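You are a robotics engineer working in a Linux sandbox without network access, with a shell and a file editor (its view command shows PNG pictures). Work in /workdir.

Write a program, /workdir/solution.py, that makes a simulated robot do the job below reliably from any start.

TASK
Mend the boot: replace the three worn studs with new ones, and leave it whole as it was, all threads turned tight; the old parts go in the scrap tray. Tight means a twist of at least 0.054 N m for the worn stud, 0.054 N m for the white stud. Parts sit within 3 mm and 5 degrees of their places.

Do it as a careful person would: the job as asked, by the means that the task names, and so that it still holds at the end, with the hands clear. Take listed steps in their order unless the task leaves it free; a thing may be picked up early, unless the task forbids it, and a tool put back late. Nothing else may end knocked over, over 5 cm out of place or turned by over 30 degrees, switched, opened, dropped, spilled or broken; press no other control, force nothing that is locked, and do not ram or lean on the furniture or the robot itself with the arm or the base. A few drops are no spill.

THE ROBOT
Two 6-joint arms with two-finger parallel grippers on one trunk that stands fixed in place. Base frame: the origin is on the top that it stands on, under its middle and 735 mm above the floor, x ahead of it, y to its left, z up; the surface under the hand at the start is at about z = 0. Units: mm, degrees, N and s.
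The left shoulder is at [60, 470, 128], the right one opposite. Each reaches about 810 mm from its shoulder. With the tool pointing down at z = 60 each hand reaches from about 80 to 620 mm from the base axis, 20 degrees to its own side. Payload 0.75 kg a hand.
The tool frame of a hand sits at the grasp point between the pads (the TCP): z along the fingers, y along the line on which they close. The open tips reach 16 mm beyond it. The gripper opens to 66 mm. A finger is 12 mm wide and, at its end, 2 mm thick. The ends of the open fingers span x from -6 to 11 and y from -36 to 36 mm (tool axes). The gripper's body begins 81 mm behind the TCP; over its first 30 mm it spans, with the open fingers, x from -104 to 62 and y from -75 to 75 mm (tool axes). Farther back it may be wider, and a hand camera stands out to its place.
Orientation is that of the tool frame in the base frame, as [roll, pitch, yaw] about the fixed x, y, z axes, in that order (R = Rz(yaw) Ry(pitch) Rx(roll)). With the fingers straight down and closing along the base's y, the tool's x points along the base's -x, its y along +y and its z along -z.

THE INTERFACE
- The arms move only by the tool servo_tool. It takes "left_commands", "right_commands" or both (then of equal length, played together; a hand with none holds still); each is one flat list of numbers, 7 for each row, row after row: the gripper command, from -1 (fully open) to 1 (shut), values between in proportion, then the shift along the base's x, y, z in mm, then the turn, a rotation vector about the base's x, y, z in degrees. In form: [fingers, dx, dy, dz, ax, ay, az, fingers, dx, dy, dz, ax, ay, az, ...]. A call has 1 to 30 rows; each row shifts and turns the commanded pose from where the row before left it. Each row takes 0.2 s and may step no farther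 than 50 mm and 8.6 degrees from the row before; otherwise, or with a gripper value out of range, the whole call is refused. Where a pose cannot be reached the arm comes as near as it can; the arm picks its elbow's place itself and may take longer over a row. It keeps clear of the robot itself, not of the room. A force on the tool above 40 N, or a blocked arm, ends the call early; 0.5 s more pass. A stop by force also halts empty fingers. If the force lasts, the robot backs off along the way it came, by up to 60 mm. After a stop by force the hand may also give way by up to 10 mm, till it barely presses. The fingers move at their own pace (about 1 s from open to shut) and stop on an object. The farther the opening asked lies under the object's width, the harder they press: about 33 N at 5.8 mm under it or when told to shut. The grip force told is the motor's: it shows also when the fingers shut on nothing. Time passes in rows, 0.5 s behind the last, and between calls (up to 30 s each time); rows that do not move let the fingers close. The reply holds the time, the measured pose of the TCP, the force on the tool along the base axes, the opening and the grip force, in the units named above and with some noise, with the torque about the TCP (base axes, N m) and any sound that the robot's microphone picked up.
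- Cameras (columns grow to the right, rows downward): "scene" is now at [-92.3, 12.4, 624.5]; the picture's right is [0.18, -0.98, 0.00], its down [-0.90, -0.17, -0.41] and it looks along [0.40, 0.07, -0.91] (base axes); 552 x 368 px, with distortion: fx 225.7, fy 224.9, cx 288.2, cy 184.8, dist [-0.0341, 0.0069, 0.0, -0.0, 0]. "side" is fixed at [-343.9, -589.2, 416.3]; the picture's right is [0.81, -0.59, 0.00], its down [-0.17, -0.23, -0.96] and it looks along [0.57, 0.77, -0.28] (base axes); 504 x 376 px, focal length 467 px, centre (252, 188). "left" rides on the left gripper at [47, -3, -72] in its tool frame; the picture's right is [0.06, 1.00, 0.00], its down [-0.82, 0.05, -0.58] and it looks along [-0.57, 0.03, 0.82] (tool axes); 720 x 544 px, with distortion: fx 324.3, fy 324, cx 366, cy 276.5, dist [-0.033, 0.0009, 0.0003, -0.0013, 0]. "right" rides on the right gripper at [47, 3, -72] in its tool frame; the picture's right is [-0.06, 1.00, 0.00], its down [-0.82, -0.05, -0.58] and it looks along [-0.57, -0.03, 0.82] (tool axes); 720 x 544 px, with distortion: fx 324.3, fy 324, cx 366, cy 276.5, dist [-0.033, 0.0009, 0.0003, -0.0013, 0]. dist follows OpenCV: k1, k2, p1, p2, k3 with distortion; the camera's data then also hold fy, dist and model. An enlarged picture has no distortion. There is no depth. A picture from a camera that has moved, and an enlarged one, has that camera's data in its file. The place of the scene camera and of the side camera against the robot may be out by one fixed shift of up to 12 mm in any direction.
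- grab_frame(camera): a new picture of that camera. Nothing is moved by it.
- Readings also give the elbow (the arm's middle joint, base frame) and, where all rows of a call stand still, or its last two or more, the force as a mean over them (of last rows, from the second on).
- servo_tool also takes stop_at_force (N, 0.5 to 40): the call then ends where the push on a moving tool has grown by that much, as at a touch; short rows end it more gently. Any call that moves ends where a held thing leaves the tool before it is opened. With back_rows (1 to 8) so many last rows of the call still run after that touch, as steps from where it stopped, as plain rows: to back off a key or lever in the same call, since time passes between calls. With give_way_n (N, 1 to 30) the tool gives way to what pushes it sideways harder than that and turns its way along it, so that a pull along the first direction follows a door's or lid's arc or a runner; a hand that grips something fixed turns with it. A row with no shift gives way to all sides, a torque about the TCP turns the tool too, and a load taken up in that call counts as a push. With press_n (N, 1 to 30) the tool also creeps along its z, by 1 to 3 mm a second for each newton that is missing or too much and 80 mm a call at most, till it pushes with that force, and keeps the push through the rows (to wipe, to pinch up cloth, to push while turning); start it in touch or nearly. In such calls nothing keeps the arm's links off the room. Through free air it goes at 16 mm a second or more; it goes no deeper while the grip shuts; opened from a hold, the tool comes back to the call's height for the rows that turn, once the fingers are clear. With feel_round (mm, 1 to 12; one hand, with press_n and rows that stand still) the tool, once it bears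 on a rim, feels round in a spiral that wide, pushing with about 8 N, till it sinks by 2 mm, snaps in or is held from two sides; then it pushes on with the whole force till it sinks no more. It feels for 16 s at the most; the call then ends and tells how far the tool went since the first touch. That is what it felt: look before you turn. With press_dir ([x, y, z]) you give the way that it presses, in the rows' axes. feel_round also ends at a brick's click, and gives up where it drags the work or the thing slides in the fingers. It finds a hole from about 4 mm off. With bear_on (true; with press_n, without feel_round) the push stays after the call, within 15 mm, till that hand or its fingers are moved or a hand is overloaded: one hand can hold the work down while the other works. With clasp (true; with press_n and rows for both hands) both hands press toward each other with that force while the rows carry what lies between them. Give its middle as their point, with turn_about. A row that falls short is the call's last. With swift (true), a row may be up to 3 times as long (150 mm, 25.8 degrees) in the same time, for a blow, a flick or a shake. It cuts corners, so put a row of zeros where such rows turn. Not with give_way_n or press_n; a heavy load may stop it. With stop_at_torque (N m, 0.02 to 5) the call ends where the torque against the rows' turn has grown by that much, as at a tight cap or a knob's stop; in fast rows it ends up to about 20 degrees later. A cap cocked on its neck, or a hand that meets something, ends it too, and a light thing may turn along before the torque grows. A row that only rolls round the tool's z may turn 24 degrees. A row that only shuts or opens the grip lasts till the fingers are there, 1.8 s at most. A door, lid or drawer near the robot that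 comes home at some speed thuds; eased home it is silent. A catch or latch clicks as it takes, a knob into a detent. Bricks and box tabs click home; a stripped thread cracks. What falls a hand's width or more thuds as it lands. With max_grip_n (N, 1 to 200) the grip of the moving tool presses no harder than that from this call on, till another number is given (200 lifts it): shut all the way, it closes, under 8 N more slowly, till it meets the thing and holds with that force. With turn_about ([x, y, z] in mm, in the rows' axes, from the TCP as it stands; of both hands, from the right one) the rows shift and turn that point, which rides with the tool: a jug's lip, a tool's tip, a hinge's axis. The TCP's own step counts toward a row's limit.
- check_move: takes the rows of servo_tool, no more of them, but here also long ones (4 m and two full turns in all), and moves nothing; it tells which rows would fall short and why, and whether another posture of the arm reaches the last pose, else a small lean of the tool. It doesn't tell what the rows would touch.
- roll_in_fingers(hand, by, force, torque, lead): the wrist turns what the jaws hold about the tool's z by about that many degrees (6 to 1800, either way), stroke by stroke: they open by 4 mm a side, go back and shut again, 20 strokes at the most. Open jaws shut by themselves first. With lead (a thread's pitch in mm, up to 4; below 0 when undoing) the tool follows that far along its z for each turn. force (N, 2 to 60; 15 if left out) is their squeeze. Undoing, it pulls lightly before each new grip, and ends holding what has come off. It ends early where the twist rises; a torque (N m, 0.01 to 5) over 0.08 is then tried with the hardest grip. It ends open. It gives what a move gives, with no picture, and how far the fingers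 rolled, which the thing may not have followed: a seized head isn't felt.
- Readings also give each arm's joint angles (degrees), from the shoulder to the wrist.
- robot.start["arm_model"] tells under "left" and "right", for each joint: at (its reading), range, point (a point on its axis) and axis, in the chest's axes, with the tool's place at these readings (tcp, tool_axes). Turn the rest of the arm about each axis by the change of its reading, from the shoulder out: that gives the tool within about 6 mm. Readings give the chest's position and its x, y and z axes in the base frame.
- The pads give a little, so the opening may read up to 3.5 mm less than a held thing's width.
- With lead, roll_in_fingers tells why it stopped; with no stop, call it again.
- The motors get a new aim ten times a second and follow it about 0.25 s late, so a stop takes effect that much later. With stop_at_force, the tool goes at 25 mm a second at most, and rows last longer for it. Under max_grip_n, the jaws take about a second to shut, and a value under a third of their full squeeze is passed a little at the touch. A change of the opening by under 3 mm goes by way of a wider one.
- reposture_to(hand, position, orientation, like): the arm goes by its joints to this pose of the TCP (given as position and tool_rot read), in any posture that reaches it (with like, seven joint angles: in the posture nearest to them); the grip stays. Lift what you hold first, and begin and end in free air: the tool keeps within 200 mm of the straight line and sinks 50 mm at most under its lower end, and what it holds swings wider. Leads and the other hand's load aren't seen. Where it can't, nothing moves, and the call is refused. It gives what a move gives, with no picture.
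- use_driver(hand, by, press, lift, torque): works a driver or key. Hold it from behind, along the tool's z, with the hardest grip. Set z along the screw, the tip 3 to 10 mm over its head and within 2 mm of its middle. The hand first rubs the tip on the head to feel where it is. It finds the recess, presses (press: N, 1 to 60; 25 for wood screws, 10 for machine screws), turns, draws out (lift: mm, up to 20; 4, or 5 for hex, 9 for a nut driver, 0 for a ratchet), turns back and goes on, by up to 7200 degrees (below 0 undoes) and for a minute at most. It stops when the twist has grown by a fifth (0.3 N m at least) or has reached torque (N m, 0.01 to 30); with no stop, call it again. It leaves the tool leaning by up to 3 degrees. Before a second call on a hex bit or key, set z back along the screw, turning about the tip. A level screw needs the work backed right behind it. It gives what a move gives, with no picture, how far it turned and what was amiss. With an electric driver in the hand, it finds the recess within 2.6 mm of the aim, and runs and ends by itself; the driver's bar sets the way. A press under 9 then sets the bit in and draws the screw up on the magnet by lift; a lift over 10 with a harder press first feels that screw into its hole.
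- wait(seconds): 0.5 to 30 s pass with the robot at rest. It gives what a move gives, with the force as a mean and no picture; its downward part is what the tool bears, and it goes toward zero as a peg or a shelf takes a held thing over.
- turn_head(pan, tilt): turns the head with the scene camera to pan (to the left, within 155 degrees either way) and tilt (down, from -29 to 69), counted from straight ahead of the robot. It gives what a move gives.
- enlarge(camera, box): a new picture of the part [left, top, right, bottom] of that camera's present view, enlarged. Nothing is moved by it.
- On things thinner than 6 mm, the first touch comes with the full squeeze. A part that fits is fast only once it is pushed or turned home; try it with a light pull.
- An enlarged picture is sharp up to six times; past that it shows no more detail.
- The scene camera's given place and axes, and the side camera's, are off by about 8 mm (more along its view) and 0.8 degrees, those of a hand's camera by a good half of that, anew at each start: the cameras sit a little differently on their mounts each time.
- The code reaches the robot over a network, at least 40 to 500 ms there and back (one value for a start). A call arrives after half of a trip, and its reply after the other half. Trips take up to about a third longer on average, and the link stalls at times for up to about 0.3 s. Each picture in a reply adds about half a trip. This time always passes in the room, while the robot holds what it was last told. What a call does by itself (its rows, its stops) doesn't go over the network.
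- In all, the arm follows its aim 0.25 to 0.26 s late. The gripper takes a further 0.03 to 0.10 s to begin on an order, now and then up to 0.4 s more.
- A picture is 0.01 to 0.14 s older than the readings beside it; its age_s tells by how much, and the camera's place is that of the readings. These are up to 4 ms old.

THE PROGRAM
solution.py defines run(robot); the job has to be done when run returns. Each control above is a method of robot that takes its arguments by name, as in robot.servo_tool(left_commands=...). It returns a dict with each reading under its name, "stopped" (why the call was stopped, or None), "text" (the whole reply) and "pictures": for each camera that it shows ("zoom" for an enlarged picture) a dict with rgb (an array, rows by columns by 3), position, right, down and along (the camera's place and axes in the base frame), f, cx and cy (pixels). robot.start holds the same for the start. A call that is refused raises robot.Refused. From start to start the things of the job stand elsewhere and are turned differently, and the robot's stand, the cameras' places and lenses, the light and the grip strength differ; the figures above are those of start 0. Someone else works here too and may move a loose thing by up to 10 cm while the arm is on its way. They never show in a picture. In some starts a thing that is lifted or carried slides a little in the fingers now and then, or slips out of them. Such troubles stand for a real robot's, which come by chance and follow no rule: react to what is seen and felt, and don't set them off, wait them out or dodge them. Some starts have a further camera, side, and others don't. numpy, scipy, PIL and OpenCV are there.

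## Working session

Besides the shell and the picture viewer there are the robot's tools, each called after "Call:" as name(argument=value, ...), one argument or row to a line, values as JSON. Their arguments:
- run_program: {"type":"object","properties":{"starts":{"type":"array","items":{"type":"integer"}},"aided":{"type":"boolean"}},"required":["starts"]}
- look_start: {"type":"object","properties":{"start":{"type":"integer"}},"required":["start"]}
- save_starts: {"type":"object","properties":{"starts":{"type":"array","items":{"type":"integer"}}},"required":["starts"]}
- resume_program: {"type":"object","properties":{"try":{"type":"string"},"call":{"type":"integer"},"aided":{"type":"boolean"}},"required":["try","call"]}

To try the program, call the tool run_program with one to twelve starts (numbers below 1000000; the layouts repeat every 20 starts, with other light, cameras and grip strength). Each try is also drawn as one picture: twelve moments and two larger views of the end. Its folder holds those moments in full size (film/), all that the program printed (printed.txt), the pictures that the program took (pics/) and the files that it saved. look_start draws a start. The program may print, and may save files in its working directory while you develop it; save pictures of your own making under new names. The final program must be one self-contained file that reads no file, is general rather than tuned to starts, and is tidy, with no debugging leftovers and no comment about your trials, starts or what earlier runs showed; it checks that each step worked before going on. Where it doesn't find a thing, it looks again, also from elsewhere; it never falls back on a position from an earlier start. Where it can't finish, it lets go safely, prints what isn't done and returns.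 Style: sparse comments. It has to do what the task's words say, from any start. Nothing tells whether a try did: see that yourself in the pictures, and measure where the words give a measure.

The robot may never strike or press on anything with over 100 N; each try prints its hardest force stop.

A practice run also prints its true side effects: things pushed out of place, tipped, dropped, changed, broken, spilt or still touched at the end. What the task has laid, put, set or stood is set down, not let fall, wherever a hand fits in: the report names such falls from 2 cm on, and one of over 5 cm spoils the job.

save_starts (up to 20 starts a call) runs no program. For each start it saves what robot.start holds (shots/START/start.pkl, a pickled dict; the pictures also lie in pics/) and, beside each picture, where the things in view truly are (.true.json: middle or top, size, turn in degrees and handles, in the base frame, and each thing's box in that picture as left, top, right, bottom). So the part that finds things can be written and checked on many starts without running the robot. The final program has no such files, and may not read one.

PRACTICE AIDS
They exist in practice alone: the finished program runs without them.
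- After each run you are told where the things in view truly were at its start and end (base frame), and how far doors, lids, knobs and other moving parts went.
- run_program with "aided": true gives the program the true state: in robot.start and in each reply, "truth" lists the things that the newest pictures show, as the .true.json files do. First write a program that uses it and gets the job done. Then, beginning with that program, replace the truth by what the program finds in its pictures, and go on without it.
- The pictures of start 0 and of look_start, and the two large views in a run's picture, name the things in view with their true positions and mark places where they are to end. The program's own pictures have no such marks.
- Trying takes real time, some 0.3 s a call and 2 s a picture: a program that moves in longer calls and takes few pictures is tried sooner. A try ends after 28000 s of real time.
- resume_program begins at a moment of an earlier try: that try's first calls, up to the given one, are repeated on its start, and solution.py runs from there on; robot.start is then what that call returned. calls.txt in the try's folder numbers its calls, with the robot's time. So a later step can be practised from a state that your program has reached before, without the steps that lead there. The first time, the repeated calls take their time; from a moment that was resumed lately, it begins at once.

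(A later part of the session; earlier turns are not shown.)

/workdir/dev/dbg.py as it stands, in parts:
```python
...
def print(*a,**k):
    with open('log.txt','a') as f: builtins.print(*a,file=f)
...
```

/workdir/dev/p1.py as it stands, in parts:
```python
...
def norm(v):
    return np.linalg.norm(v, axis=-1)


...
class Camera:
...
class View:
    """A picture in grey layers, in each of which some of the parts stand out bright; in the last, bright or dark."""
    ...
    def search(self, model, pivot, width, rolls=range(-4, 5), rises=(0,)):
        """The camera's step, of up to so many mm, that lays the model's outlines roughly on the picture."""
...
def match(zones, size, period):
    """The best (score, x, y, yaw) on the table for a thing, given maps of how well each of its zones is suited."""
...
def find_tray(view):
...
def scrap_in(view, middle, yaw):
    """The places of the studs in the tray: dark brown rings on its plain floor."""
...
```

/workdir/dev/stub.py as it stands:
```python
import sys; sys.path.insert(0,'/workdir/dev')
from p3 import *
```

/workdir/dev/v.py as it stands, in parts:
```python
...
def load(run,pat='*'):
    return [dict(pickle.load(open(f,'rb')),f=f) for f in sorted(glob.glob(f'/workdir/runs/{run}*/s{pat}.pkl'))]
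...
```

```bash
cd /workdir; python3 - <<'E'
import glob,re
n=0
for f in sorted(glob.glob('runs/*/log.txt')):
    b=int(f.split('/')[1][:3])
    if b<28: continue
    n+=1
    out=[]; step=None
    for l in open(f):
        if l.startswith('== step'): step=l.strip()[8:32]
        if 'HELD' in l:
            m=re.search(r'HELD ([\d.]+) w ([\d.]+) slide,tilt (None|\(.*?\)\S*|\(.*\)) \[(.*)\]',l)
            if not m: continue
            z=re.findall(r'-?\d+\.?\d*',m.group(3).replace('float64',''))
            w=float(m.group(2))
            if w<14.6 and w>1: out.append((step,m.group(1),w,z,m.group(4)))
    if out: print(f.split('/')[1],len(out),out[:3])
print(n)
E
grep -l "slipped\|leaves\|left the tool" runs/*/printed.txt runs/*/log.txt | head; cat runs/*/printed.txt | grep -i trouble | sed 's/[0-9.]\+/N/g' | sort | uniq -c | sort -rn | head -20
```

```text
041_start132 2 [("('right', 'new') [(None,", '447.1', 12.2, ['11.2', '2'], '186.8   10.4  196.95'), ("('right', 'new') [(None,", '468.2', 11.8, ['12.6', '0'], '184.66  10.38 167.35')]
80
runs/007_start1/printed.txt
runs/008_start1/printed.txt
runs/013_start1/printed.txt
runs/015_start1/printed.txt
runs/016_start1/printed.txt
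runs/020_start1/printed.txt
runs/030_start136/printed.txt
runs/030_start136/log.txt
     26 Trouble: the left arm was stopped in row N (left hand): the force on the tool passed its limit at N N (the readings are from after the stop); the commanded pose is now the measured one
     15 Trouble: the boot is not where it was
      6 Trouble: the job is not whole
      6 TROUBLE: the left hand does not get to its place
      5 Trouble: the stud block is not where it was
      4 Trouble: a seat of the stud block does not hold what it should
      4 TROUBLE: a seat of the boot does not hold what it should
      3 Trouble: the right hand does not get to its place
      2 Trouble: the right arm was stopped in row N (right hand): the force on the tool passed its limit at N N (the readings are from after the stop); the commanded pose is now the measured one
      2 TROUBLE: the right hand does not get to its place
      2     raise Trouble(f"the {selfNside} arm was {stopped}")
      1 pNTrouble: the right hand does not get to its place
      1 pNTrouble: the right arm was stopped in row N (right hand): the held thing left the tool; the commanded pose is now the measured one
      1 pNTrouble: the left arm was stopped in row N (left hand): the arm was blocked (upper arm on something outside); the commanded pose is now the measured one
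      1 pNTrouble: the boot does not show three worn studs
      1 Trouble: the right camera does not find the stud block
      1 Trouble: the left hand does not get to its place
      1 Trouble: the left arm was stopped in row N (left hand): the held thing left the tool; the commanded pose is now the measured one
      1 TROUBLE: the right arm was stopped in row N (right hand): the force on the tool passed its limit at N N (the readings are from after the stop); the commanded pose is now the measured one
      1     raise Trouble(f"the {selfNside} hand does not get to its place")
```

```bash
cd /workdir; grep -l "held thing left" runs/*/printed.txt; grep -n -B25 -A12 "held thing left" runs/030_start136/log.txt | cut -c1-220 | grep -v "try\|colour\|pic " | head -60; echo ======; grep -n "HELD\|== step\|load " runs/041_start132/log.txt | cut -c1-200 | sed -n 1,200p | grep -n -B8 -A12 "w 12.2"
```

```text
runs/007_start1/printed.txt
runs/008_start1/printed.txt
runs/013_start1/printed.txt
runs/015_start1/printed.txt
runs/016_start1/printed.txt
runs/020_start1/printed.txt
runs/030_start136/printed.txt
104-   settled 4 [-0.66  0.42  0.89  0.02  0.44 -0.19]
105-look left boot [-0.08 -0.16  0.51 -0.05 -0.05 -0.06] 0.56 -> [-6.77 -4.68  1.86] [-2.55  0.29 -1.24]
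107-   settled 0 [-0.5   0.57  0.38  0.08  0.57 -2.13]
108-closed 15.4 18.6 [ 0.4   0.67 -0.12 -0.01  0.68 -1.94] 25.62 4.24 [('worn ', [336.0, -40.0, 142.0], -2.0, 0)]
109-stroke 60 4.4 15.4 -0.03 [ 0.74 -0.73  5.42] 157.6 [('worn ', [336.0, -40.0, 142.0], 57.0, 0)]
110-   push 8.0 0.4 15.4
111-stroke -60 4.4 29.4 0.03 [-0.83  0.11  0.18] 164.8 [('worn ', [336.0, -40.0, 142.0], 57.0, 0)]
113-   settled 1 [-0.78  1.08  0.08 -0.53  0.5  -0.2 ]
114-look left boot [-0.17  0.14 -0.97  0.05  0.    0.05] 0.57 -> [-6.94 -4.55  0.89] [-2.5   0.29 -1.19]
122-   settled 6 [-0.11  0.74  0.95 -0.68  0.6  -0.26]
123-closed 15.4 17.7 [ 0.39  0.24 -1.05 -0.58  0.7  -0.27] 27.55 4.4 [('worn ', [336.0, -40.0, 142.0], 57.0, 0)]
124-stroke 60 4.57 15.4 -0.04 [ 0.06 -0.47  6.42] 179.8 [('worn ', [336.0, -40.0, 142.0], 116.0, 0)]
125-      HELD 181.0 w 15.5 slide,tilt (np.float64(5.7), 0) [330.56 -37.55 160.89]
126-   push 8.0 4.6 15.5
127-      HELD 182.5 w 0.0 slide,tilt (np.float64(22.2), 0) [330.26 -36.95 177.39]
128:   STOP stopped in row 3 (left hand): the held thing left the tool; the commanded pose is now the measured one
129-      attempt:490 > work:466 > advance:420 > take_out:406 > unscrew:264 > lifts_freely:283 > push:276 > move:236
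130-      at 183.4 [329.46 -36.15 178.29] [('white', [297.0, -211.0, 31.0], -90.0, 0), ('white', [336.0, -97.0, 140.0], -90.0, 0), ('white', [278.0, -40.0, 140.0], -90.0, 0), ('white', [297.0, -258.0, 31.0], -90.0, 0), (
131-checkpoint 1 time 183.4
132-      HELD 184.3 w 0.0 slide,tilt (np.float64(24.3), 0) [329.06 -35.55 179.49]
133-look left boot [ 0.98 -0.23 -0.65  0.37  0.37 -0.69] 0.88 -> [-5.96 -4.78  0.25] [-2.13  0.67 -1.87]
======
22-285:      HELD 388.1 w 15.6 slide,tilt (np.float64(-1.8), 22) [150.14 298.75 111.51]
23-286:   load (np.float64(0.5), 1, 0) [-0.23 -0.1   0.5   0.05  0.96 -0.42] 0.81 [ 0.23  0.1  16.49] 0.8
24-289:      HELD 392.5 w 15.6 slide,tilt (np.float64(-1.2), 13) [148.14 297.85  55.91]
25-298:== step None [(None, False), ('new', True), ('new', True), (None, False), (None, False), ('new', True)]
26-319:      HELD 434.4 w 15.6 slide,tilt (np.float64(0.2), 2) [ 145.31 -254.55   52.94]
27-323:== step ('right', 'new') [(None, False), ('new', True), ('new', True), (None, False), (None, False), ('new', True)]
28-324:      HELD 442.7 w 15.2 slide,tilt (np.float64(6.6), 1) [202.21  -0.75 257.34]
29-325:   load (np.float64(0.0), 5, 0) [ 0.39  0.09 -0.69  0.02 -0.76  0.31] 0.44 [ 0.26 -0.09 22.93] -0.9
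30:331:      HELD 447.1 w 12.2 slide,tilt (np.float64(11.2), 2) [186.8   10.4  196.95]
31-332:   load (np.float64(0.5), 9, -30) [-0.24  0.08  0.02 -0.13 -0.66  1.37] 0.73 [ 0.38 -0.08 26.21] -0.8
32-339:   load (np.float64(0.5), 9, -30) [-0.26  0.09 -0.22 -0.14 -1.21  1.61] 0.78 [ 0.44 -0.09 26.45] -1.3
33-344:   load (np.float64(0.0), 9, -30) [ 0.2   0.14 -0.3  -0.12 -1.5   1.57] 0.81 [ 0.51 -0.14 26.54] -1.6
34-352:      HELD 468.2 w 11.8 slide,tilt (np.float64(12.6), 0) [184.66  10.38 167.35]
35-357:== step None [(None, False), ('new', True), ('new', True), ('new', False), (None, False), ('new', True)]
36-382:      HELD 505.4 w 15.2 slide,tilt (np.float64(0.3), 0) [185.49  10.9  162.51]
37-386:== step ('left', 'new') [(None, False), ('new', True), ('new', True), (None, False), (None, False), ('new', True)]
38-387:   load (np.float64(0.0), 0, 0) [-0.58  0.01  0.9   0.09  1.02 -0.13] 0.73 [ 1.18 -0.01 14.83] 0.9
39-393:   load (np.float64(-0.5), -1, 0) [-0.47  0.06  0.68  0.08  1.5   0.24] 0.65 [ 1.54 -0.06 14.06] 1.4
40-398:   load (np.float64(-1.5), -2, 0) [0.27 0.02 0.03 0.02 1.65 0.2 ] 0.71 [ 1.77 -0.02 13.68] 1.6
41-401:      HELD 521.5 w 15.2 slide,tilt (np.float64(-1.9), 2) [137.02 139.13 155.32]
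42-404:      HELD 522.7 w 15.6 slide,tilt (np.float64(-2.0), 0) [137.22 138.93 152.22]
```

```bash
cd /workdir; python3 - <<'E'
import glob,re,numpy as np
# slide events: jumps of the true slide between consecutive HELD lines while carried in free air
tot=0; ev=[]
for f in sorted(glob.glob('runs/*/log.txt')):
    b=int(f.split('/')[1][:3])
    if b<35: continue
    tot+=1; step=None; best={}
    k=0
    for l in open(f):
        if l.startswith('== step'): step=l.strip()[8:26]; k+=1
        if l.strip().startswith('load') and step and not step.startswith('None'):
            m=re.match(r'\s*load \((.*?)\) \[',l)
            v=re.findall(r'-?\d+\.?\d*',m.group(1).replace('float64','').replace('int64',''))
            met=float(re.search(r'\] ([\d.]+) \[',l).group(1))
            if met>0.4: best.setdefault((k,step),[]).append(float(v[1]))
    e=[(s[1],max(v)) for s,v in best.items() if max(v)>=3]
    if e: ev.append((f.split('/')[1],e))
print(tot,len(ev))
for e in ev: print(e)
E
```

```text
72 21
('036_start113', [("('right', 'new') [", 3.0)])
('036_start117', [("('left', 'worn') [", 5.0)])
('036_start118', [("('right', 'new') [", 3.0)])
('036_start138', [("('right', 'new') [", 3.0)])
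('036_start176', [("('left', 'worn') [", 3.0)])
('037_start124', [("('left', 'worn') [", 3.0), ("('right', 'new') [", 3.0)])
('038_start262', [("('left', 'worn') [", 3.0)])
('038_start278', [("('right', 'new') [", 4.0)])
('041_start132', [("('right', 'new') [", 9.0)])
('041_start133', [("('left', 'worn') [", 3.0)])
('043_start133', [("('left', 'worn') [", 3.0)])
('043_start153', [("('left', 'worn') [", 4.0)])
('043_start155', [("('right', 'new') [", 3.0)])
('043_start216', [("('right', 'new') [", 4.0)])
('043_start267', [("('left', 'worn') [", 5.0)])
('043_start272', [("('left', 'worn') [", 4.0), ("('left', 'worn') [", 3.0)])
('045_start153', [("('left', 'worn') [", 3.0)])
('045_start160', [("('left', 'worn') [", 4.0)])
('045_start19', [("('left', 'worn') [", 3.0)])
('045_start216', [("('right', 'new') [", 4.0)])
('045_start272', [("('left', 'worn') [", 3.0), ("('left', 'worn') [", 6.0)])
```

```bash
cd /workdir/dev; cat t_tray5.py; echo ----; cat t_expo.py; ls -la trays*.pkl
```

```text
import sys,pickle,glob,json; sys.path.insert(0,'/workdir/dev')
from p1 import *
import p1
from PIL import Image
from multiprocessing import Pool
data=pickle.load(open('/workdir/dev/trays3.pkl','rb'))
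def finder(view,k,hide=None):
    rgb, seen = view.from_above(TRAY_HEIGHT)
    light, hue = np.log(rgb[..., 1]), np.log(rgb[..., 0] / rgb[..., 1])
    closed=cv2.morphologyEx(light, cv2.MORPH_CLOSE, np.ones((5, 5)))
    lines = closed - cv2.morphologyEx(light, cv2.MORPH_OPEN, np.ones((5, 5)))
    rim = ramp(lines, 0.04, 0.25) * seen
    plain = ramp(abs(hue - np.percentile(hue[seen], 25)), 0.3, 0.2) * ramp(light - np.percentile(light[seen], 80), -0.9, -0.6) * seen
    inner=plain*(1-rim)
    if k==1: inner=plain*(1-0.5*rim)
    if k==2: inner=cv2.morphologyEx(inner,cv2.MORPH_CLOSE,np.ones((7,7)))
    if k==3: inner=cv2.morphologyEx(inner,cv2.MORPH_CLOSE,cv2.getStructuringElement(cv2.MORPH_ELLIPSE,(11,11)))
    if hide is not None: inner=inner*(norm(TABLE-hide[:2])>55)
    sides = [lambda p, k=k, s=s: (abs(beyond(p, TRAY_SIZE) + 3) < 3.5) & (s * p[..., k] > TRAY_SIZE[k] / 2 - 7) for k in (0, 1) for s in (-1, 1)]
    return match([(inner.astype(np.float32), lambda p: beyond(p, TRAY_SIZE) < -16),
                  *[(0.2 + 0.8 * rim, side) for side in sides]], 75, 180)
def one(d):
    cv2.setNumThreads(1)
    r,n,j,f,t=d; v=View(Camera(j),None)
    return [(finder(v,k)[0],finder(v,k,np.array(f[1:3]))[0]) for k in range(4)]
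sel=[d for d in data if d[1] in (0,3)]
with Pool(4) as p: R=np.array(p.map(one,sel))
np.set_printoptions(precision=2,suppress=True,linewidth=200)
for k in range(4): print(k,'true',np.sort(R[:,k,0])[:10],'false',np.sort(R[:,k,1])[::-1][:10])
----
import glob,re,numpy as np,cv2,sys
rows={}
for f in glob.glob('/workdir/shots/*/pics/000_*.png')+glob.glob('/workdir/runs/*/pics/000_*.png'):
    m=re.search(r'(?:shots/|start)(\d+)/pics/000_(left|right|scene)\.png',f)
    if not m or (int(m[1]),m[2]) in rows: continue
    if '/runs/' in f and int(f.split('/')[3][:3]) not in (29,35,36,37,38,41,43) and int(f.split('/')[3][:3])<44: continue
    im=cv2.imread(f).astype(np.float32); top=im[:200] if m[2]!='scene' else im
    g=top[...,1]; p=np.percentile(top.reshape(-1,3),85,axis=0)
    hp=g-cv2.GaussianBlur(g,(0,0),1.5)
    rows[int(m[1]),m[2]]=(np.median(g),(top.max(2)>=253).mean(),np.log(p[2]/p[0]),np.median(abs(hp))/np.median(g)*100)
for cam in('left','right','scene'):
    R=[(k[0],*v) for k,v in rows.items() if k[1]==cam]; print(cam,len(R))
    for j,name in enumerate(('median','saturated','warm','noise'),1):
        R.sort(key=lambda r:r[j]); f=lambda l:' '.join(f'{r[j]:.2f}/{r[0]}' for r in l)
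        print('  ',name,f(R[:4]) if j in(1,3) else '','| %.2f |'%R[len(R)//2][j],f(R[-6:]))
-rw-r--r-- 1 agent agent  88163841 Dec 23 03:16 trays.pkl
-rw-r--r-- 1 agent agent     15571 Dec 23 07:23 trays2.pkl
-rw-r--r-- 1 agent agent 170447482 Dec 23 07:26 trays3.pkl
```

```bash
cd /workdir/dev; timeout 250 python3 t_expo.py; cat > t_tray6.py <<'E'
import sys,pickle; sys.path.insert(0,'/workdir/dev')
from p1 import *
data=pickle.load(open('/workdir/dev/trays3.pkl','rb'))
sel=[d for d in data if d[1] in (0,3)]
print(len(data),len(sel))
ims=[]
for d in sel[::max(1,len(sel)//8)][:8]:
    r,n,j,f,t=d; out=[]; med=np.median(j['rgb'][:200,:,1]); row=[]
    for level in (60,130,190,230,280):
        jj=dict(j); jj['rgb']=np.clip(j['rgb']*(level/med),0,255).astype(np.uint8)
        v=View(Camera(jj)); s,x,y,yaw=find_tray(v)
        out.append(f'{s:.2f}/{norm(np.array([x,y])-f[1:3]):.0f}/{len(scrap_in(v,np.r_[f[1:3],0],f[3]))}')
        row.append(cv2.resize(jj['rgb'],(240,181)))
    ims.append(np.hstack(row)); print(r,n,med,out,flush=True)
cv2.imwrite('/workdir/dev/scratch/g.png',np.vstack(ims[:4])[...,::-1])
E
timeout 300 python3 t_tray6.py
```

```text
left 114
   median 66.00/153 73.00/267 79.00/16 79.00/501 | 108.00 | 173.00/171 175.00/112 184.00/413 184.00/126 188.00/500 207.00/131
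   saturated  | 0.00 | 0.00/216 0.00/104 0.00/417 0.02/131 0.03/100 0.07/18
   warm 0.07/121 0.11/413 0.11/115 0.11/1 | 0.25 | 0.38/416 0.44/7 0.44/147 0.44/407 0.54/267 0.58/507
   noise  | 0.86 | 1.67/147 1.71/8 1.71/276 1.81/124 2.01/4 2.11/2
right 114
   median 56.00/19 69.00/118 70.00/402 77.00/267 | 105.00 | 173.00/111 179.00/272 182.00/171 184.00/132 222.00/413 255.00/191
   saturated  | 0.00 | 0.00/509 0.01/156 0.01/124 0.01/413 0.05/138 0.93/191
   warm -0.06/133 -0.06/114 0.00/191 0.08/272 | 0.22 | 0.29/267 0.30/155 0.30/105 0.32/153 0.32/416 0.34/296
   noise  | 0.83 | 1.83/106 1.88/508 1.92/416 2.00/176 2.01/276 2.08/16
scene 114
   median 111.00/507 115.00/108 119.00/11 119.00/501 | 140.00 | 163.00/229 165.00/103 166.00/138 169.00/278 172.00/189 172.00/128
   saturated  | 0.00 | 0.00/16 0.01/414 0.01/209 0.01/402 0.01/501 0.03/406
   warm -0.05/269 0.03/196 0.03/4 0.08/128 | 0.20 | 0.32/412 0.33/6 0.33/123 0.36/176 0.37/296 0.38/416
   noise  | 0.80 | 1.32/125 1.34/120 1.38/191 1.42/11 1.43/147 1.50/249
145 83
035_start112 0 89.0 ['0.47/0/1', '0.48/0/1', '0.17/3/2', '0.08/105/2', '0.04/105/0']
035_start138 0 110.0 ['0.82/0/0', '0.83/0/0', '0.48/0/0', '0.19/4/0', '0.14/178/0']
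035_start229 0 101.0 ['0.63/0/0', '0.65/0/0', '0.53/0/0', '0.31/4/0', '0.15/165/0']
036_start119 0 81.0 ['0.61/0/0', '0.62/0/0', '0.34/4/0', '0.17/7/1', '0.07/7/0']
036_start176 0 77.0 ['0.78/0/0', '0.79/0/0', '0.38/3/0', '0.14/4/0', '0.11/162/0']
037_start125 0 74.0 ['0.62/0/0', '0.64/0/0', '0.27/3/0', '0.13/3/0', '0.08/171/0']
038_start267 0 125.0 ['0.58/0/0', '0.60/0/0', '0.60/0/0', '0.60/0/0', '0.54/0/0']
038_start273 3 86.0 ['0.72/0/3', '0.73/0/3', '0.40/0/3', '0.08/0/3', '0.05/180/3']
```

View /workdir/dev/scratch/g.png

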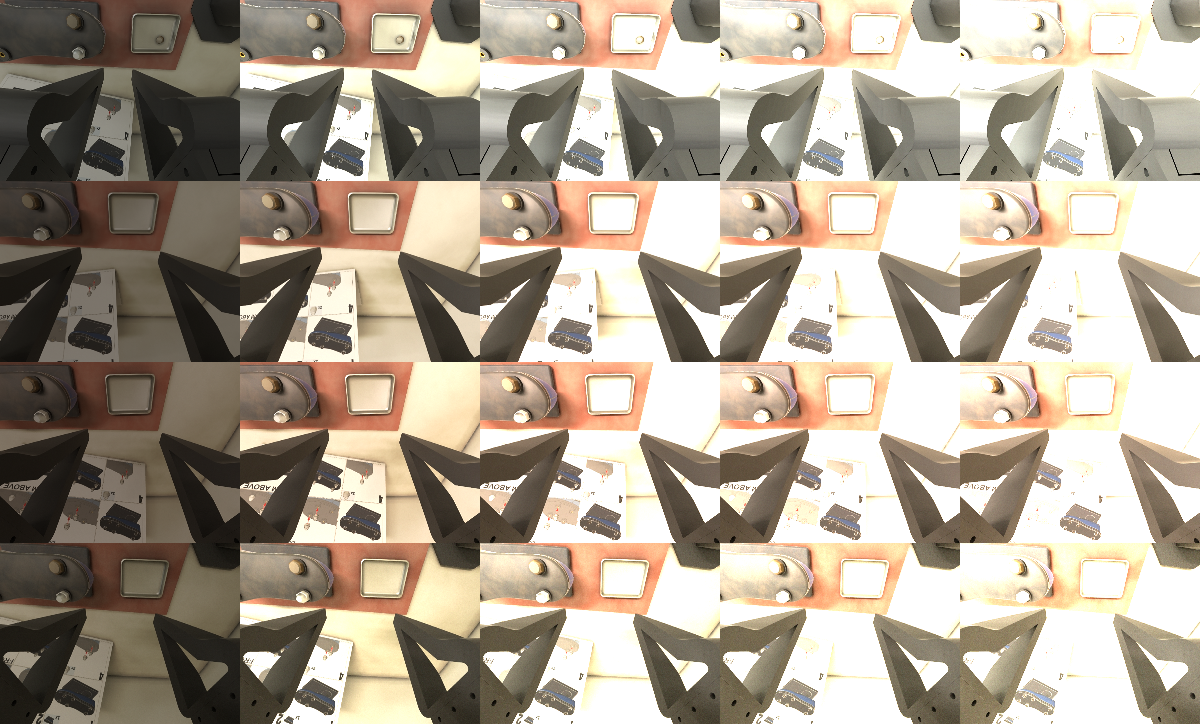

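```bash
cd /workdir; grep -h "^tray\|near tray" runs/045_start131/log.txt runs/045_start413/log.txt | cut -c1-120; ls runs/045_start131 | head -5; ls runs/045_start131/pics | head -8; ls runs/045_start131/pics | wc -l
```

```text
tray 0.66 167.0 234.0 3.0 [([157.0, 237.0, 19.0], -87.0)]
   near tray 0.07 164.0 237.0 [167. 234.   0.] [([157.0, 237.0, 19.0], -87.0)]
tray 0.74 167.0 231.0 3.0 [([157.0, 237.0, 19.0], -87.0)]
   near tray 0.25 167.0 231.0 [167. 231.   0.] [([157.0, 237.0, 19.0], -87.0)]
tray 0.78 167.0 231.0 3.0 [([157.0, 237.0, 19.0], -87.0)]
   near tray 0.15 164.0 240.0 [167. 231.   0.] [([157.0, 237.0, 19.0], -87.0)]
tray 0.81 161.0 237.0 3.0 [([157.0, 237.0, 19.0], -87.0)]
tray 0.72 164.0 288.0 0.0 [([157.0, 287.0, 19.0], -87.0)]
   near tray 0.03 170.0 291.0 [164. 288.   0.] [([157.0, 287.0, 19.0], -87.0)]
tray 0.67 161.0 291.0 3.0 [([157.0, 287.0, 19.0], -87.0)]
   near tray 0.33 170.0 294.0 [161. 291.   0.] [([157.0, 287.0, 19.0], -87.0)]
tray 0.77 167.0 297.0 3.0 [([157.0, 286.0, 19.0], -87.0)]
   near tray 0.04 155.0 300.0 [167. 297.   0.] [([157.0, 286.0, 19.0], -87.0)]
tray 0.78 155.0 291.0 6.0 [([157.0, 286.0, 19.0], -87.0)]
calls.txt
ck01.pkl
ck02.pkl
ck03.pkl
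ck04.pkl
000_left.json
000_left.png
000_right.json
000_right.png
000_scene.json
000_scene.png
000_side.json
000_side.png
178
```

Call:
run_program(
  starts=[512,513,514,515,516,517,518,519,529,536,547,555],
)

```text
start 512: the program ran to its end; ended at 1296 s after 746 calls; force stops 0; side effects: none; picture: runs/047_start512/film.png
truly, at the start (base frame, mm): white stud middle [147.0, -161.0, 31.0], turned -90.0 degrees; white stud middle [186.0, -48.0, 140.0], turned -90.0 degrees; white stud middle [128.0, 10.0, 140.0], turned -90.0 degrees; white stud middle [147.0, -208.0, 31.0], turned -90.0 degrees; white stud middle [147.0, -255.0, 31.0], turned -90.0 degrees; white stud middle [178.0, 140.0, 140.0], turned -90.0 degrees; worn stud middle [134.0, -48.0, 137.0], turned -90.0 degrees; worn stud middle [186.0, 10.0, 137.0], turned -90.0 degrees; worn stud middle [135.0, 140.0, 137.0], turned -90.0 degrees; scrap tray top [157.0, 287.0, 12.0], turned -87.0 degrees; boot stand middle [157.0, 42.0, 71.0], turned -90.0 degrees; stud leaflet middle [428.0, 42.0, 133.0], turned -103.0 degrees; red work board middle [157.0, 42.0, 4.0], turned -90.0 degrees; stud block middle [147.0, -208.0, 16.0], turned -90.0 degrees; scrap tray middle [157.0, 287.0, 19.0], turned -87.0 degrees
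truly, at the end (base frame, mm): white stud middle [186.0, 9.0, 140.0], turned -49.0 degrees; white stud middle [187.0, -49.0, 140.0], turned -90.0 degrees; white stud middle [128.0, 9.0, 140.0], turned -90.0 degrees; white stud middle [135.0, -49.0, 140.0], turned -168.0 degrees; white stud middle [135.0, 139.0, 140.0], turned 156.0 degrees; white stud middle [178.0, 139.0, 140.0], turned -90.0 degrees; worn stud middle [147.0, 293.0, 20.0], turned -178.0 degrees; worn stud middle [166.0, 305.0, 20.0], turned 83.0 degrees; worn stud middle [168.0, 279.0, 21.0], turned 105.0 degrees; scrap tray top [157.0, 287.0, 12.0], turned -87.0 degrees; scrap tray middle [157.0, 287.0, 19.0], turned -87.0 degrees; stud block middle [151.0, -193.0, 16.0], turned -96.0 degrees; stud leaflet middle [428.0, 42.0, 133.0], turned -103.0 degrees; boot stand middle [157.0, 41.0, 71.0], turned -90.0 degrees
Trouble: the right hand does not get to its place
Trouble: the fingers do not get hold of a stud
Trouble: the fingers do not get hold of a stud
Trouble: the right hand does not get to its place
Done: three new studs are tight, the worn ones lie in the tray.

start 513: the program ran to its end; ended at 1132 s after 575 calls; force stops 0; side effects: none; picture: runs/047_start513/film.png
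truly, at the start (base frame, mm): white stud middle [147.0, -161.0, 31.0], turned -90.0 degrees; white stud middle [186.0, -48.0, 140.0], turned -90.0 degrees; white stud middle [128.0, 10.0, 140.0], turned -90.0 degrees; white stud middle [147.0, -208.0, 31.0], turned -90.0 degrees; white stud middle [147.0, -255.0, 31.0], turned -90.0 degrees; white stud middle [178.0, 140.0, 140.0], turned -90.0 degrees; worn stud middle [134.0, -48.0, 137.0], turned -90.0 degrees; worn stud middle [186.0, 10.0, 137.0], turned -90.0 degrees; worn stud middle [135.0, 140.0, 137.0], turned -90.0 degrees; scrap tray top [157.0, 287.0, 12.0], turned -87.0 degrees; boot stand middle [157.0, 42.0, 71.0], turned -90.0 degrees; red work board middle [157.0, 42.0, 4.0], turned -90.0 degrees; stud leaflet middle [489.0, 11.0, 133.0], turned -91.0 degrees; stud block middle [147.0, -208.0, 16.0], turned -90.0 degrees; scrap tray middle [157.0, 287.0, 19.0], turned -87.0 degrees
truly, at the end (base frame, mm): white stud middle [185.0, 10.0, 140.0], turned -113.0 degrees; white stud middle [185.0, -48.0, 140.0], turned -90.0 degrees; white stud middle [127.0, 10.0, 140.0], turned -90.0 degrees; white stud middle [133.0, -48.0, 140.0], turned 60.0 degrees; white stud middle [135.0, 140.0, 140.0], turned 163.0 degrees; white stud middle [178.0, 140.0, 140.0], turned -90.0 degrees; worn stud middle [164.0, 261.0, 20.0], turned 113.0 degrees; worn stud middle [150.0, 302.0, 20.0], turned 106.0 degrees; worn stud middle [175.0, 290.0, 21.0], turned 104.0 degrees; scrap tray top [157.0, 286.0, 12.0], turned -87.0 degrees; scrap tray middle [157.0, 286.0, 19.0], turned -87.0 degrees; stud block middle [147.0, -207.0, 16.0], turned -90.0 degrees
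Done: three new studs are tight, the worn ones lie in the tray.

start 514: the program ran to its end; ended at 1041 s after 594 calls; force stops 0; side effects: none; picture: runs/047_start514/film.png
truly, at the start (base frame, mm): white stud middle [197.0, -161.0, 31.0], turned -90.0 degrees; white stud middle [236.0, -48.0, 140.0], turned -90.0 degrees; white stud middle [178.0, 10.0, 140.0], turned -90.0 degrees; white stud middle [197.0, -208.0, 31.0], turned -90.0 degrees; white stud middle [197.0, -255.0, 31.0], turned -90.0 degrees; white stud middle [228.0, 140.0, 140.0], turned -90.0 degrees; worn stud middle [184.0, -48.0, 137.0], turned -90.0 degrees; worn stud middle [236.0, 10.0, 137.0], turned -90.0 degrees; worn stud middle [185.0, 140.0, 137.0], turned -90.0 degrees; scrap tray top [207.0, 287.0, 12.0], turned -87.0 degrees; boot stand middle [207.0, 42.0, 71.0], turned -90.0 degrees; stud leaflet middle [489.0, 152.0, 133.0], turned -106.0 degrees; stud block middle [197.0, -208.0, 16.0], turned -90.0 degrees; red work board middle [207.0, 42.0, 4.0], turned -90.0 degrees; scrap tray middle [207.0, 287.0, 19.0], turned -87.0 degrees
truly, at the end (base frame, mm): white stud middle [235.0, 8.0, 140.0], turned -124.0 degrees; white stud middle [235.0, -50.0, 140.0], turned -90.0 degrees; white stud middle [177.0, 9.0, 140.0], turned -90.0 degrees; white stud middle [183.0, -49.0, 140.0], turned 180.0 degrees; white stud middle [186.0, 139.0, 140.0], turned 167.0 degrees; white stud middle [229.0, 138.0, 140.0], turned -90.0 degrees; worn stud middle [217.0, 266.0, 21.0], turned 103.0 degrees; worn stud middle [203.0, 309.0, 20.0], turned 111.0 degrees; worn stud middle [195.0, 277.0, 21.0], turned 113.0 degrees; scrap tray top [208.0, 286.0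, 12.0], turned -87.0 degrees; scrap tray middle [208.0, 286.0, 19.0], turned -87.0 degrees; stud block middle [197.0, -208.0, 16.0], turned -90.0 degrees; stud leaflet middle [489.0, 152.0, 133.0], turned -106.0 degrees; boot stand middle [207.0, 40.0, 71.0], turned -90.0 degrees
Trouble: the left hand does not get to its place
Done: three new studs are tight, the worn ones lie in the tray.

start 515: the program ran to its end; ended at 1108 s after 579 calls; force stops 0; side effects: none; picture: runs/047_start515/film.png
truly, at the start (base frame, mm): white stud middle [197.0, -161.0, 31.0], turned -90.0 degrees; white stud middle [236.0, -48.0, 140.0], turned -90.0 degrees; white stud middle [178.0, 10.0, 140.0], turned -90.0 degrees; white stud middle [197.0, -208.0, 31.0], turned -90.0 degrees; white stud middle [197.0, -255.0, 31.0], turned -90.0 degrees; white stud middle [228.0, 140.0, 140.0], turned -90.0 degrees; worn stud middle [184.0, -48.0, 137.0], turned -90.0 degrees; worn stud middle [236.0, 10.0, 137.0], turned -90.0 degrees; worn stud middle [185.0, 140.0, 137.0], turned -90.0 degrees; scrap tray top [223.0, 236.0, 12.0], turned 178.0 degrees; boot stand middle [207.0, 42.0, 71.0], turned -90.0 degrees; red work board middle [207.0, 42.0, 4.0], turned -90.0 degrees; scrap tray middle [223.0, 236.0, 19.0], turned 178.0 degrees; stud block middle [197.0, -208.0, 16.0], turned -90.0 degrees; stud leaflet middle [493.0, 32.0, 133.0], turned -83.0 degrees
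truly, at the end (base frame, mm): white stud middle [235.0, 10.0, 140.0], turned -116.0 degrees; white stud middle [235.0, -48.0, 140.0], turned -90.0 degrees; white stud middle [177.0, 10.0, 140.0], turned -90.0 degrees; white stud middle [183.0, -48.0, 140.0], turned 52.0 degrees; white stud middle [185.0, 140.0, 140.0], turned 162.0 degrees; white stud middle [228.0, 140.0, 140.0], turned -90.0 degrees; worn stud middle [204.0, 252.0, 21.0], turned 17.0 degrees; worn stud middle [240.0, 239.0, 20.0], turned -171.0 degrees; worn stud middle [266.0, 260.0, 22.0], turned 34.0 degrees; scrap tray top [223.0, 236.0, 12.0], turned 178.0 degrees; scrap tray middle [223.0, 236.0, 19.0], turned 178.0 degrees; stud block middle [197.0, -208.0, 16.0], turned -90.0 degrees; boot stand middle [206.0, 42.0, 71.0], turned -90.0 degrees
Done: three new studs are tight, the worn ones lie in the tray.

start 516: the program ran to its end; ended at 999 s after 611 calls; force stops 0; side effects: none; picture: runs/047_start516/film.png
truly, at the start (base frame, mm): white stud middle [297.0, -211.0, 31.0], turned -90.0 degrees; white stud middle [336.0, -98.0, 140.0], turned -90.0 degrees; white stud middle [278.0, -40.0, 140.0], turned -90.0 degrees; white stud middle [297.0, -258.0, 31.0], turned -90.0 degrees; white stud middle [297.0, -305.0, 31.0], turned -90.0 degrees; white stud middle [328.0, 90.0, 140.0], turned -90.0 degrees; worn stud middle [284.0, -98.0, 137.0], turned -90.0 degrees; worn stud middle [336.0, -40.0, 137.0], turned -90.0 degrees; worn stud middle [285.0, 90.0, 137.0], turned -90.0 degrees; scrap tray top [307.0, 237.0, 12.0], turned -87.0 degrees; boot stand middle [307.0, -8.0, 71.0], turned -90.0 degrees; stud block middle [297.0, -258.0, 16.0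], turned -90.0 degrees; red work board middle [307.0, -8.0, 4.0], turned -90.0 degrees; scrap tray middle [307.0, 237.0, 19.0], turned -87.0 degrees; stud leaflet middle [572.0, 79.0, 133.0], turned -91.0 degrees
truly, at the end (base frame, mm): white stud middle [335.0, -40.0, 140.0], turned -139.0 degrees; white stud middle [334.0, -98.0, 140.0], turned -90.0 degrees; white stud middle [277.0, -40.0, 140.0], turned -90.0 degrees; white stud middle [284.0, 90.0, 140.0], turned 87.0 degrees; white stud middle [282.0, -98.0, 140.0], turned 119.0 degrees; white stud middle [327.0, 90.0, 140.0], turned -90.0 degrees; worn stud middle [320.0, 222.0, 20.0], turned 177.0 degrees; worn stud middle [300.0, 254.0, 20.0], turned 179.0 degrees; worn stud middle [298.0, 231.0, 21.0], turned 107.0 degrees; scrap tray top [307.0, 237.0, 12.0], turned -87.0 degrees; stud block middle [297.0, -258.0, 16.0], turned -90.0 degrees; scrap tray middle [307.0, 237.0, 19.0], turned -87.0 degrees
Done: three new studs are tight, the worn ones lie in the tray.

start 517: the program ran to its end; ended at 1073 s after 562 calls; force stops 0; side effects: none; picture: runs/047_start517/film.png
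truly, at the start (base frame, mm): white stud middle [197.0, -161.0, 31.0], turned -90.0 degrees; white stud middle [236.0, -48.0, 140.0], turned -90.0 degrees; white stud middle [178.0, 10.0, 140.0], turned -90.0 degrees; white stud middle [197.0, -208.0, 31.0], turned -90.0 degrees; white stud middle [197.0, -255.0, 31.0], turned -90.0 degrees; white stud middle [228.0, 140.0, 140.0], turned -90.0 degrees; worn stud middle [184.0, -48.0, 137.0], turned -90.0 degrees; worn stud middle [236.0, 10.0, 137.0], turned -90.0 degrees; worn stud middle [185.0, 140.0, 137.0], turned -90.0 degrees; scrap tray top [207.0, 287.0, 12.0], turned -87.0 degrees; boot stand middle [207.0, 42.0, 71.0], turned -90.0 degrees; stud leaflet middle [466.0, -10.0, 133.0], turned -101.0 degrees; stud block middle [197.0, -208.0, 16.0], turned -90.0 degrees; red work board middle [207.0, 42.0, 4.0], turned -90.0 degrees; scrap tray middle [207.0, 287.0, 19.0], turned -87.0 degrees
truly, at the end (base frame, mm): white stud middle [235.0, 10.0, 140.0], turned -120.0 degrees; white stud middle [235.0, -48.0, 140.0], turned -90.0 degrees; white stud middle [177.0, 10.0, 140.0], turned -90.0 degrees; white stud middle [183.0, -48.0, 140.0], turned -176.0 degrees; white stud middle [185.0, 140.0, 140.0], turned 159.0 degrees; white stud middle [228.0, 140.0, 140.0], turned -90.0 degrees; worn stud middle [221.0, 278.0, 21.0], turned 97.0 degrees; worn stud middle [196.0, 307.0, 21.0], turned 95.0 degrees; worn stud middle [199.0, 269.0, 21.0], turned 17.0 degrees; scrap tray top [207.0, 287.0, 12.0], turned -87.0 degrees; scrap tray middle [207.0, 287.0, 19.0], turned -87.0 degrees; stud block middle [197.0, -208.0, 16.0], turned -90.0 degrees; boot stand middle [206.0, 42.0, 71.0], turned -90.0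 degrees
Done: three new studs are tight, the worn ones lie in the tray.

start 518: the program ran to its end; ended at 1093 s after 574 calls; force stops 0; side effects: none; picture: runs/047_start518/film.png
truly, at the start (base frame, mm): white stud middle [247.0, -161.0, 31.0], turned -90.0 degrees; white stud middle [286.0, -48.0, 140.0], turned -90.0 degrees; white stud middle [228.0, 10.0, 140.0], turned -90.0 degrees; white stud middle [247.0, -208.0, 31.0], turned -90.0 degrees; white stud middle [247.0, -255.0, 31.0], turned -90.0 degrees; white stud middle [278.0, 140.0, 140.0], turned -90.0 degrees; worn stud middle [234.0, -48.0, 137.0], turned -90.0 degrees; worn stud middle [286.0, 10.0, 137.0], turned -90.0 degrees; worn stud middle [235.0, 140.0, 137.0], turned -90.0 degrees; scrap tray top [257.0, 287.0, 12.0], turned -87.0 degrees; boot stand middle [257.0, 42.0, 71.0], turned -90.0 degrees; red work board middle [257.0, 42.0, 4.0], turned -90.0 degrees; stud block middle [247.0, -208.0, 16.0], turned -90.0 degrees; scrap tray middle [257.0, 287.0, 19.0], turned -87.0 degrees; stud leaflet middle [555.0, 59.0, 133.0], turned -80.0 degrees
truly, at the end (base frame, mm): white stud middle [233.0, -48.0, 140.0], turned -135.0 degrees; white stud middle [285.0, -48.0, 140.0], turned -90.0 degrees; white stud middle [227.0, 11.0, 140.0], turned -90.0 degrees; white stud middle [285.0, 10.0, 140.0], turned 162.0 degrees; white stud middle [234.0, 140.0, 140.0], turned 167.0 degrees; white stud middle [277.0, 140.0, 140.0], turned -90.0 degrees; worn stud middle [246.0, 309.0, 21.0], turned 105.0 degrees; worn stud middle [269.0, 277.0, 21.0], turned 104.0 degrees; worn stud middle [247.0, 277.0, 21.0], turned 115.0 degrees; scrap tray top [257.0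, 287.0, 12.0], turned -87.0 degrees; scrap tray middle [257.0, 287.0, 19.0], turned -87.0 degrees; stud block middle [247.0, -208.0, 16.0], turned -90.0 degrees; boot stand middle [256.0, 42.0, 71.0], turned -90.0 degrees
Done: three new studs are tight, the worn ones lie in the tray.

start 519: the program ran to its end; ended at 908 s after 546 calls; force stops 0; side effects: none; picture: runs/047_start519/film.png
truly, at the start (base frame, mm): white stud middle [197.0, -161.0, 31.0], turned -90.0 degrees; white stud middle [236.0, -48.0, 140.0], turned -90.0 degrees; white stud middle [178.0, 10.0, 140.0], turned -90.0 degrees; white stud middle [197.0, -208.0, 31.0], turned -90.0 degrees; white stud middle [197.0, -255.0, 31.0], turned -90.0 degrees; white stud middle [228.0, 140.0, 140.0], turned -90.0 degrees; worn stud middle [184.0, -48.0, 137.0], turned -90.0 degrees; worn stud middle [236.0, 10.0, 137.0], turned -90.0 degrees; worn stud middle [185.0, 140.0, 137.0], turned -90.0 degrees; scrap tray top [207.0, 287.0, 12.0], turned -87.0 degrees; boot stand middle [207.0, 42.0, 71.0], turned -90.0 degrees; stud block middle [197.0, -208.0, 16.0], turned -90.0 degrees; stud leaflet middle [481.0, -6.0, 133.0], turned -101.0 degrees; scrap tray middle [207.0, 287.0, 19.0], turned -87.0 degrees; red work board middle [207.0, 42.0, 4.0], turned -90.0 degrees
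truly, at the end (base frame, mm): white stud middle [235.0, 10.0, 140.0], turned -115.0 degrees; white stud middle [235.0, -48.0, 140.0], turned -90.0 degrees; white stud middle [177.0, 10.0, 140.0], turned -90.0 degrees; white stud middle [183.0, -48.0, 140.0], turned -171.0 degrees; white stud middle [185.0, 140.0, 140.0], turned 165.0 degrees; white stud middle [228.0, 140.0, 140.0], turned -90.0 degrees; worn stud middle [198.0, 270.0, 21.0], turned 112.0 degrees; worn stud middle [197.0, 309.0, 21.0], turned 104.0 degrees; worn stud middle [218.0, 294.0, 21.0], turned 106.0 degrees; scrap tray top [207.0, 287.0, 12.0], turned -87.0 degrees; scrap tray middle [207.0, 287.0, 19.0], turned -87.0 degrees; stud block middle [197.0, -208.0, 16.0], turned -90.0 degrees; boot stand middle [207.0, 42.0, 71.0], turned -90.0 degrees
Done: three new studs are tight, the worn ones lie in the tray.

start 529: the program ran to its end; ended at 1032 s after 660 calls; force stops 0; side effects: none; picture: runs/047_start529/film.png
truly, at the start (base frame, mm): white stud middle [297.0, -161.0, 31.0], turned -90.0 degrees; white stud middle [336.0, -48.0, 140.0], turned -90.0 degrees; white stud middle [278.0, 10.0, 140.0], turned -90.0 degrees; white stud middle [297.0, -208.0, 31.0], turned -90.0 degrees; white stud middle [297.0, -255.0, 31.0], turned -90.0 degrees; white stud middle [328.0, 140.0, 140.0], turned -90.0 degrees; worn stud middle [284.0, -48.0, 137.0], turned -90.0 degrees; worn stud middle [336.0, 10.0, 137.0], turned -90.0 degrees; worn stud middle [285.0, 140.0, 137.0], turned -90.0 degrees; scrap tray top [307.0, 287.0, 12.0], turned -87.0 degrees; boot stand middle [307.0, 42.0, 71.0], turned -90.0 degrees; stud block middle [297.0, -208.0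, 16.0], turned -90.0 degrees; red work board middle [307.0, 42.0, 4.0], turned -90.0 degrees; scrap tray middle [307.0, 287.0, 19.0], turned -87.0 degrees; stud leaflet middle [587.0, 139.0, 133.0], turned -101.0 degrees
truly, at the end (base frame, mm): white stud middle [336.0, 11.0, 140.0], turned -154.0 degrees; white stud middle [336.0, -47.0, 140.0], turned -90.0 degrees; white stud middle [278.0, 11.0, 140.0], turned -90.0 degrees; white stud middle [284.0, -47.0, 140.0], turned 174.0 degrees; white stud middle [285.0, 141.0, 140.0], turned -125.0 degrees; white stud middle [328.0, 141.0, 140.0], turned -90.0 degrees; worn stud middle [298.0, 282.0, 20.0], turned -35.0 degrees; worn stud middle [297.0, 308.0, 21.0], turned 112.0 degrees; worn stud middle [316.0, 261.0, 21.0], turned -161.0 degrees; scrap tray top [307.0, 287.0, 12.0], turned -87.0 degrees; scrap tray middle [307.0, 287.0, 19.0], turned -87.0 degrees; stud block middle [297.0, -207.0, 16.0], turned -91.0 degrees; boot stand middle [307.0, 43.0, 71.0], turned -90.0 degrees
Trouble: the boot does not show its worn studs
Done: three new studs are tight, the worn ones lie in the tray.

start 536: the program ran to its end; ended at 1007 s after 636 calls; force stops 0; side effects: none; picture: runs/047_start536/film.png
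truly, at the start (base frame, mm): white stud middle [297.0, -211.0, 31.0], turned -90.0 degrees; white stud middle [336.0, -98.0, 140.0], turned -90.0 degrees; white stud middle [278.0, -40.0, 140.0], turned -90.0 degrees; white stud middle [297.0, -258.0, 31.0], turned -90.0 degrees; white stud middle [297.0, -305.0, 31.0], turned -90.0 degrees; white stud middle [328.0, 90.0, 140.0], turned -90.0 degrees; worn stud middle [284.0, -98.0, 137.0], turned -90.0 degrees; worn stud middle [336.0, -40.0, 137.0], turned -90.0 degrees; worn stud middle [285.0, 90.0, 137.0], turned -90.0 degrees; scrap tray top [307.0, 237.0, 12.0], turned -87.0 degrees; boot stand middle [307.0, -8.0, 71.0], turned -90.0 degrees; stud block middle [297.0, -258.0, 16.0], turned -90.0 degrees; red work board middle [307.0, -8.0, 4.0], turned -90.0 degrees; scrap tray middle [307.0, 237.0, 19.0], turned -87.0 degrees; stud leaflet middle [572.0, 80.0, 133.0], turned -91.0 degrees
truly, at the end (base frame, mm): white stud middle [335.0, -40.0, 140.0], turned -123.0 degrees; white stud middle [334.0, -98.0, 140.0], turned -90.0 degrees; white stud middle [277.0, -40.0, 140.0], turned -90.0 degrees; white stud middle [284.0, 90.0, 140.0], turned 105.0 degrees; white stud middle [282.0, -98.0, 140.0], turned 102.0 degrees; white stud middle [327.0, 90.0, 140.0], turned -90.0 degrees; worn stud middle [314.0, 222.0, 20.0], turned 177.0 degrees; worn stud middle [297.0, 261.0, 20.0], turned 164.0 degrees; worn stud middle [315.0, 262.0, 21.0], turned 114.0 degrees; scrap tray top [307.0, 237.0, 12.0], turned -87.0 degrees; stud block middle [297.0, -258.0, 16.0], turned -90.0 degrees; scrap tray middle [307.0, 237.0, 19.0], turned -87.0 degrees
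Done: three new studs are tight, the worn ones lie in the tray.

start 547: the program ran to its end; ended at 1092 s after 617 calls; force stops 0; side effects: none; picture: runs/047_start547/film.png
truly, at the start (base frame, mm): white stud middle [247.0, -161.0, 31.0], turned -90.0 degrees; white stud middle [286.0, -48.0, 140.0], turned -90.0 degrees; white stud middle [228.0, 10.0, 140.0], turned -90.0 degrees; white stud middle [247.0, -208.0, 31.0], turned -90.0 degrees; white stud middle [247.0, -255.0, 31.0], turned -90.0 degrees; white stud middle [278.0, 140.0, 140.0], turned -90.0 degrees; worn stud middle [234.0, -48.0, 137.0], turned -90.0 degrees; worn stud middle [286.0, 10.0, 137.0], turned -90.0 degrees; worn stud middle [235.0, 140.0, 137.0], turned -90.0 degrees; scrap tray top [384.0, 110.0, 9.0], turned -76.0 degrees; boot stand middle [257.0, 42.0, 71.0], turned -90.0 degrees; stud block middle [247.0, -208.0, 16.0], turned -90.0 degrees; red work board middle [257.0, 42.0, 4.0], turned -90.0 degrees; scrap tray middle [385.0, 110.0, 16.0], turned -76.0 degrees; stud leaflet middle [567.0, 112.0, 133.0], turned -93.0 degrees
truly, at the end (base frame, mm): white stud middle [285.0, 9.0, 140.0], turned -122.0 degrees; white stud middle [285.0, -49.0, 140.0], turned -90.0 degrees; white stud middle [227.0, 10.0, 140.0], turned -90.0 degrees; white stud middle [233.0, -48.0, 140.0], turned -179.0 degrees; white stud middle [235.0, 140.0, 140.0], turned 154.0 degrees; white stud middle [278.0, 140.0, 140.0], turned -90.0 degrees; worn stud middle [407.0, 94.0, 15.0], turned -169.0 degrees; worn stud middle [398.0, 143.0, 16.0], turned -179.0 degrees; worn stud middle [409.0, 113.0, 15.0], turned 89.0 degrees; scrap tray top [384.0, 110.0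, 9.0], turned -76.0 degrees; stud block middle [247.0, -208.0, 16.0], turned -90.0 degrees; scrap tray middle [385.0, 110.0, 16.0], turned -76.0 degrees; boot stand middle [257.0, 42.0, 71.0], turned -90.0 degrees
Done: three new studs are tight, the worn ones lie in the tray.

start 555: the program ran to its end; ended at 1061 s after 590 calls; force stops 1, the hardest at 40 N; side effects: none; picture: runs/047_start555/film.png
truly, at the start (base frame, mm): white stud middle [197.0, -161.0, 31.0], turned -90.0 degrees; white stud middle [236.0, -48.0, 140.0], turned -90.0 degrees; white stud middle [178.0, 10.0, 140.0], turned -90.0 degrees; white stud middle [197.0, -208.0, 31.0], turned -90.0 degrees; white stud middle [197.0, -255.0, 31.0], turned -90.0 degrees; white stud middle [228.0, 140.0, 140.0], turned -90.0 degrees; worn stud middle [184.0, -48.0, 137.0], turned -90.0 degrees; worn stud middle [236.0, 10.0, 137.0], turned -90.0 degrees; worn stud middle [185.0, 140.0, 137.0], turned -90.0 degrees; scrap tray top [223.0, 236.0, 12.0], turned 178.0 degrees; boot stand middle [207.0, 42.0, 71.0], turned -90.0 degrees; scrap tray middle [223.0, 236.0, 19.0], turned 178.0 degrees; red work board middle [207.0, 42.0, 4.0], turned -90.0 degrees; stud leaflet middle [493.0, 32.0, 133.0], turned -83.0 degrees; stud block middle [197.0, -208.0, 16.0], turned -90.0 degrees
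truly, at the end (base frame, mm): white stud middle [236.0, 10.0, 140.0], turned -116.0 degrees; white stud middle [236.0, -48.0, 140.0], turned -90.0 degrees; white stud middle [178.0, 10.0, 140.0], turned -90.0 degrees; white stud middle [184.0, -48.0, 140.0], turned 68.0 degrees; white stud middle [185.0, 140.0, 140.0], turned 163.0 degrees; white stud middle [228.0, 140.0, 140.0], turned -90.0 degrees; worn stud middle [204.0, 249.0, 21.0], turned 107.0 degrees; worn stud middle [233.0, 248.0, 20.0], turned 173.0 degrees; worn stud middle [251.0, 253.0, 20.0], turned 11.0 degrees; scrap tray top [223.0, 236.0, 12.0], turned 178.0 degrees; scrap tray middle [223.0, 236.0, 19.0], turned 178.0 degrees; stud block middle [197.0, -208.0, 16.0], turned -90.0 degrees; boot stand middle [207.0, 42.0, 71.0], turned -90.0 degrees
Trouble: the right arm was stopped in row 4 (right hand): the force on the tool passed its limit at 40 N (the readings are from after the stop); the commanded pose is now the measured one
Done: three new studs are tight, the worn ones lie in the tray.
```

```bash
cd /workdir; cp dev/stub.py solution.py
```

```text
(no output)
```

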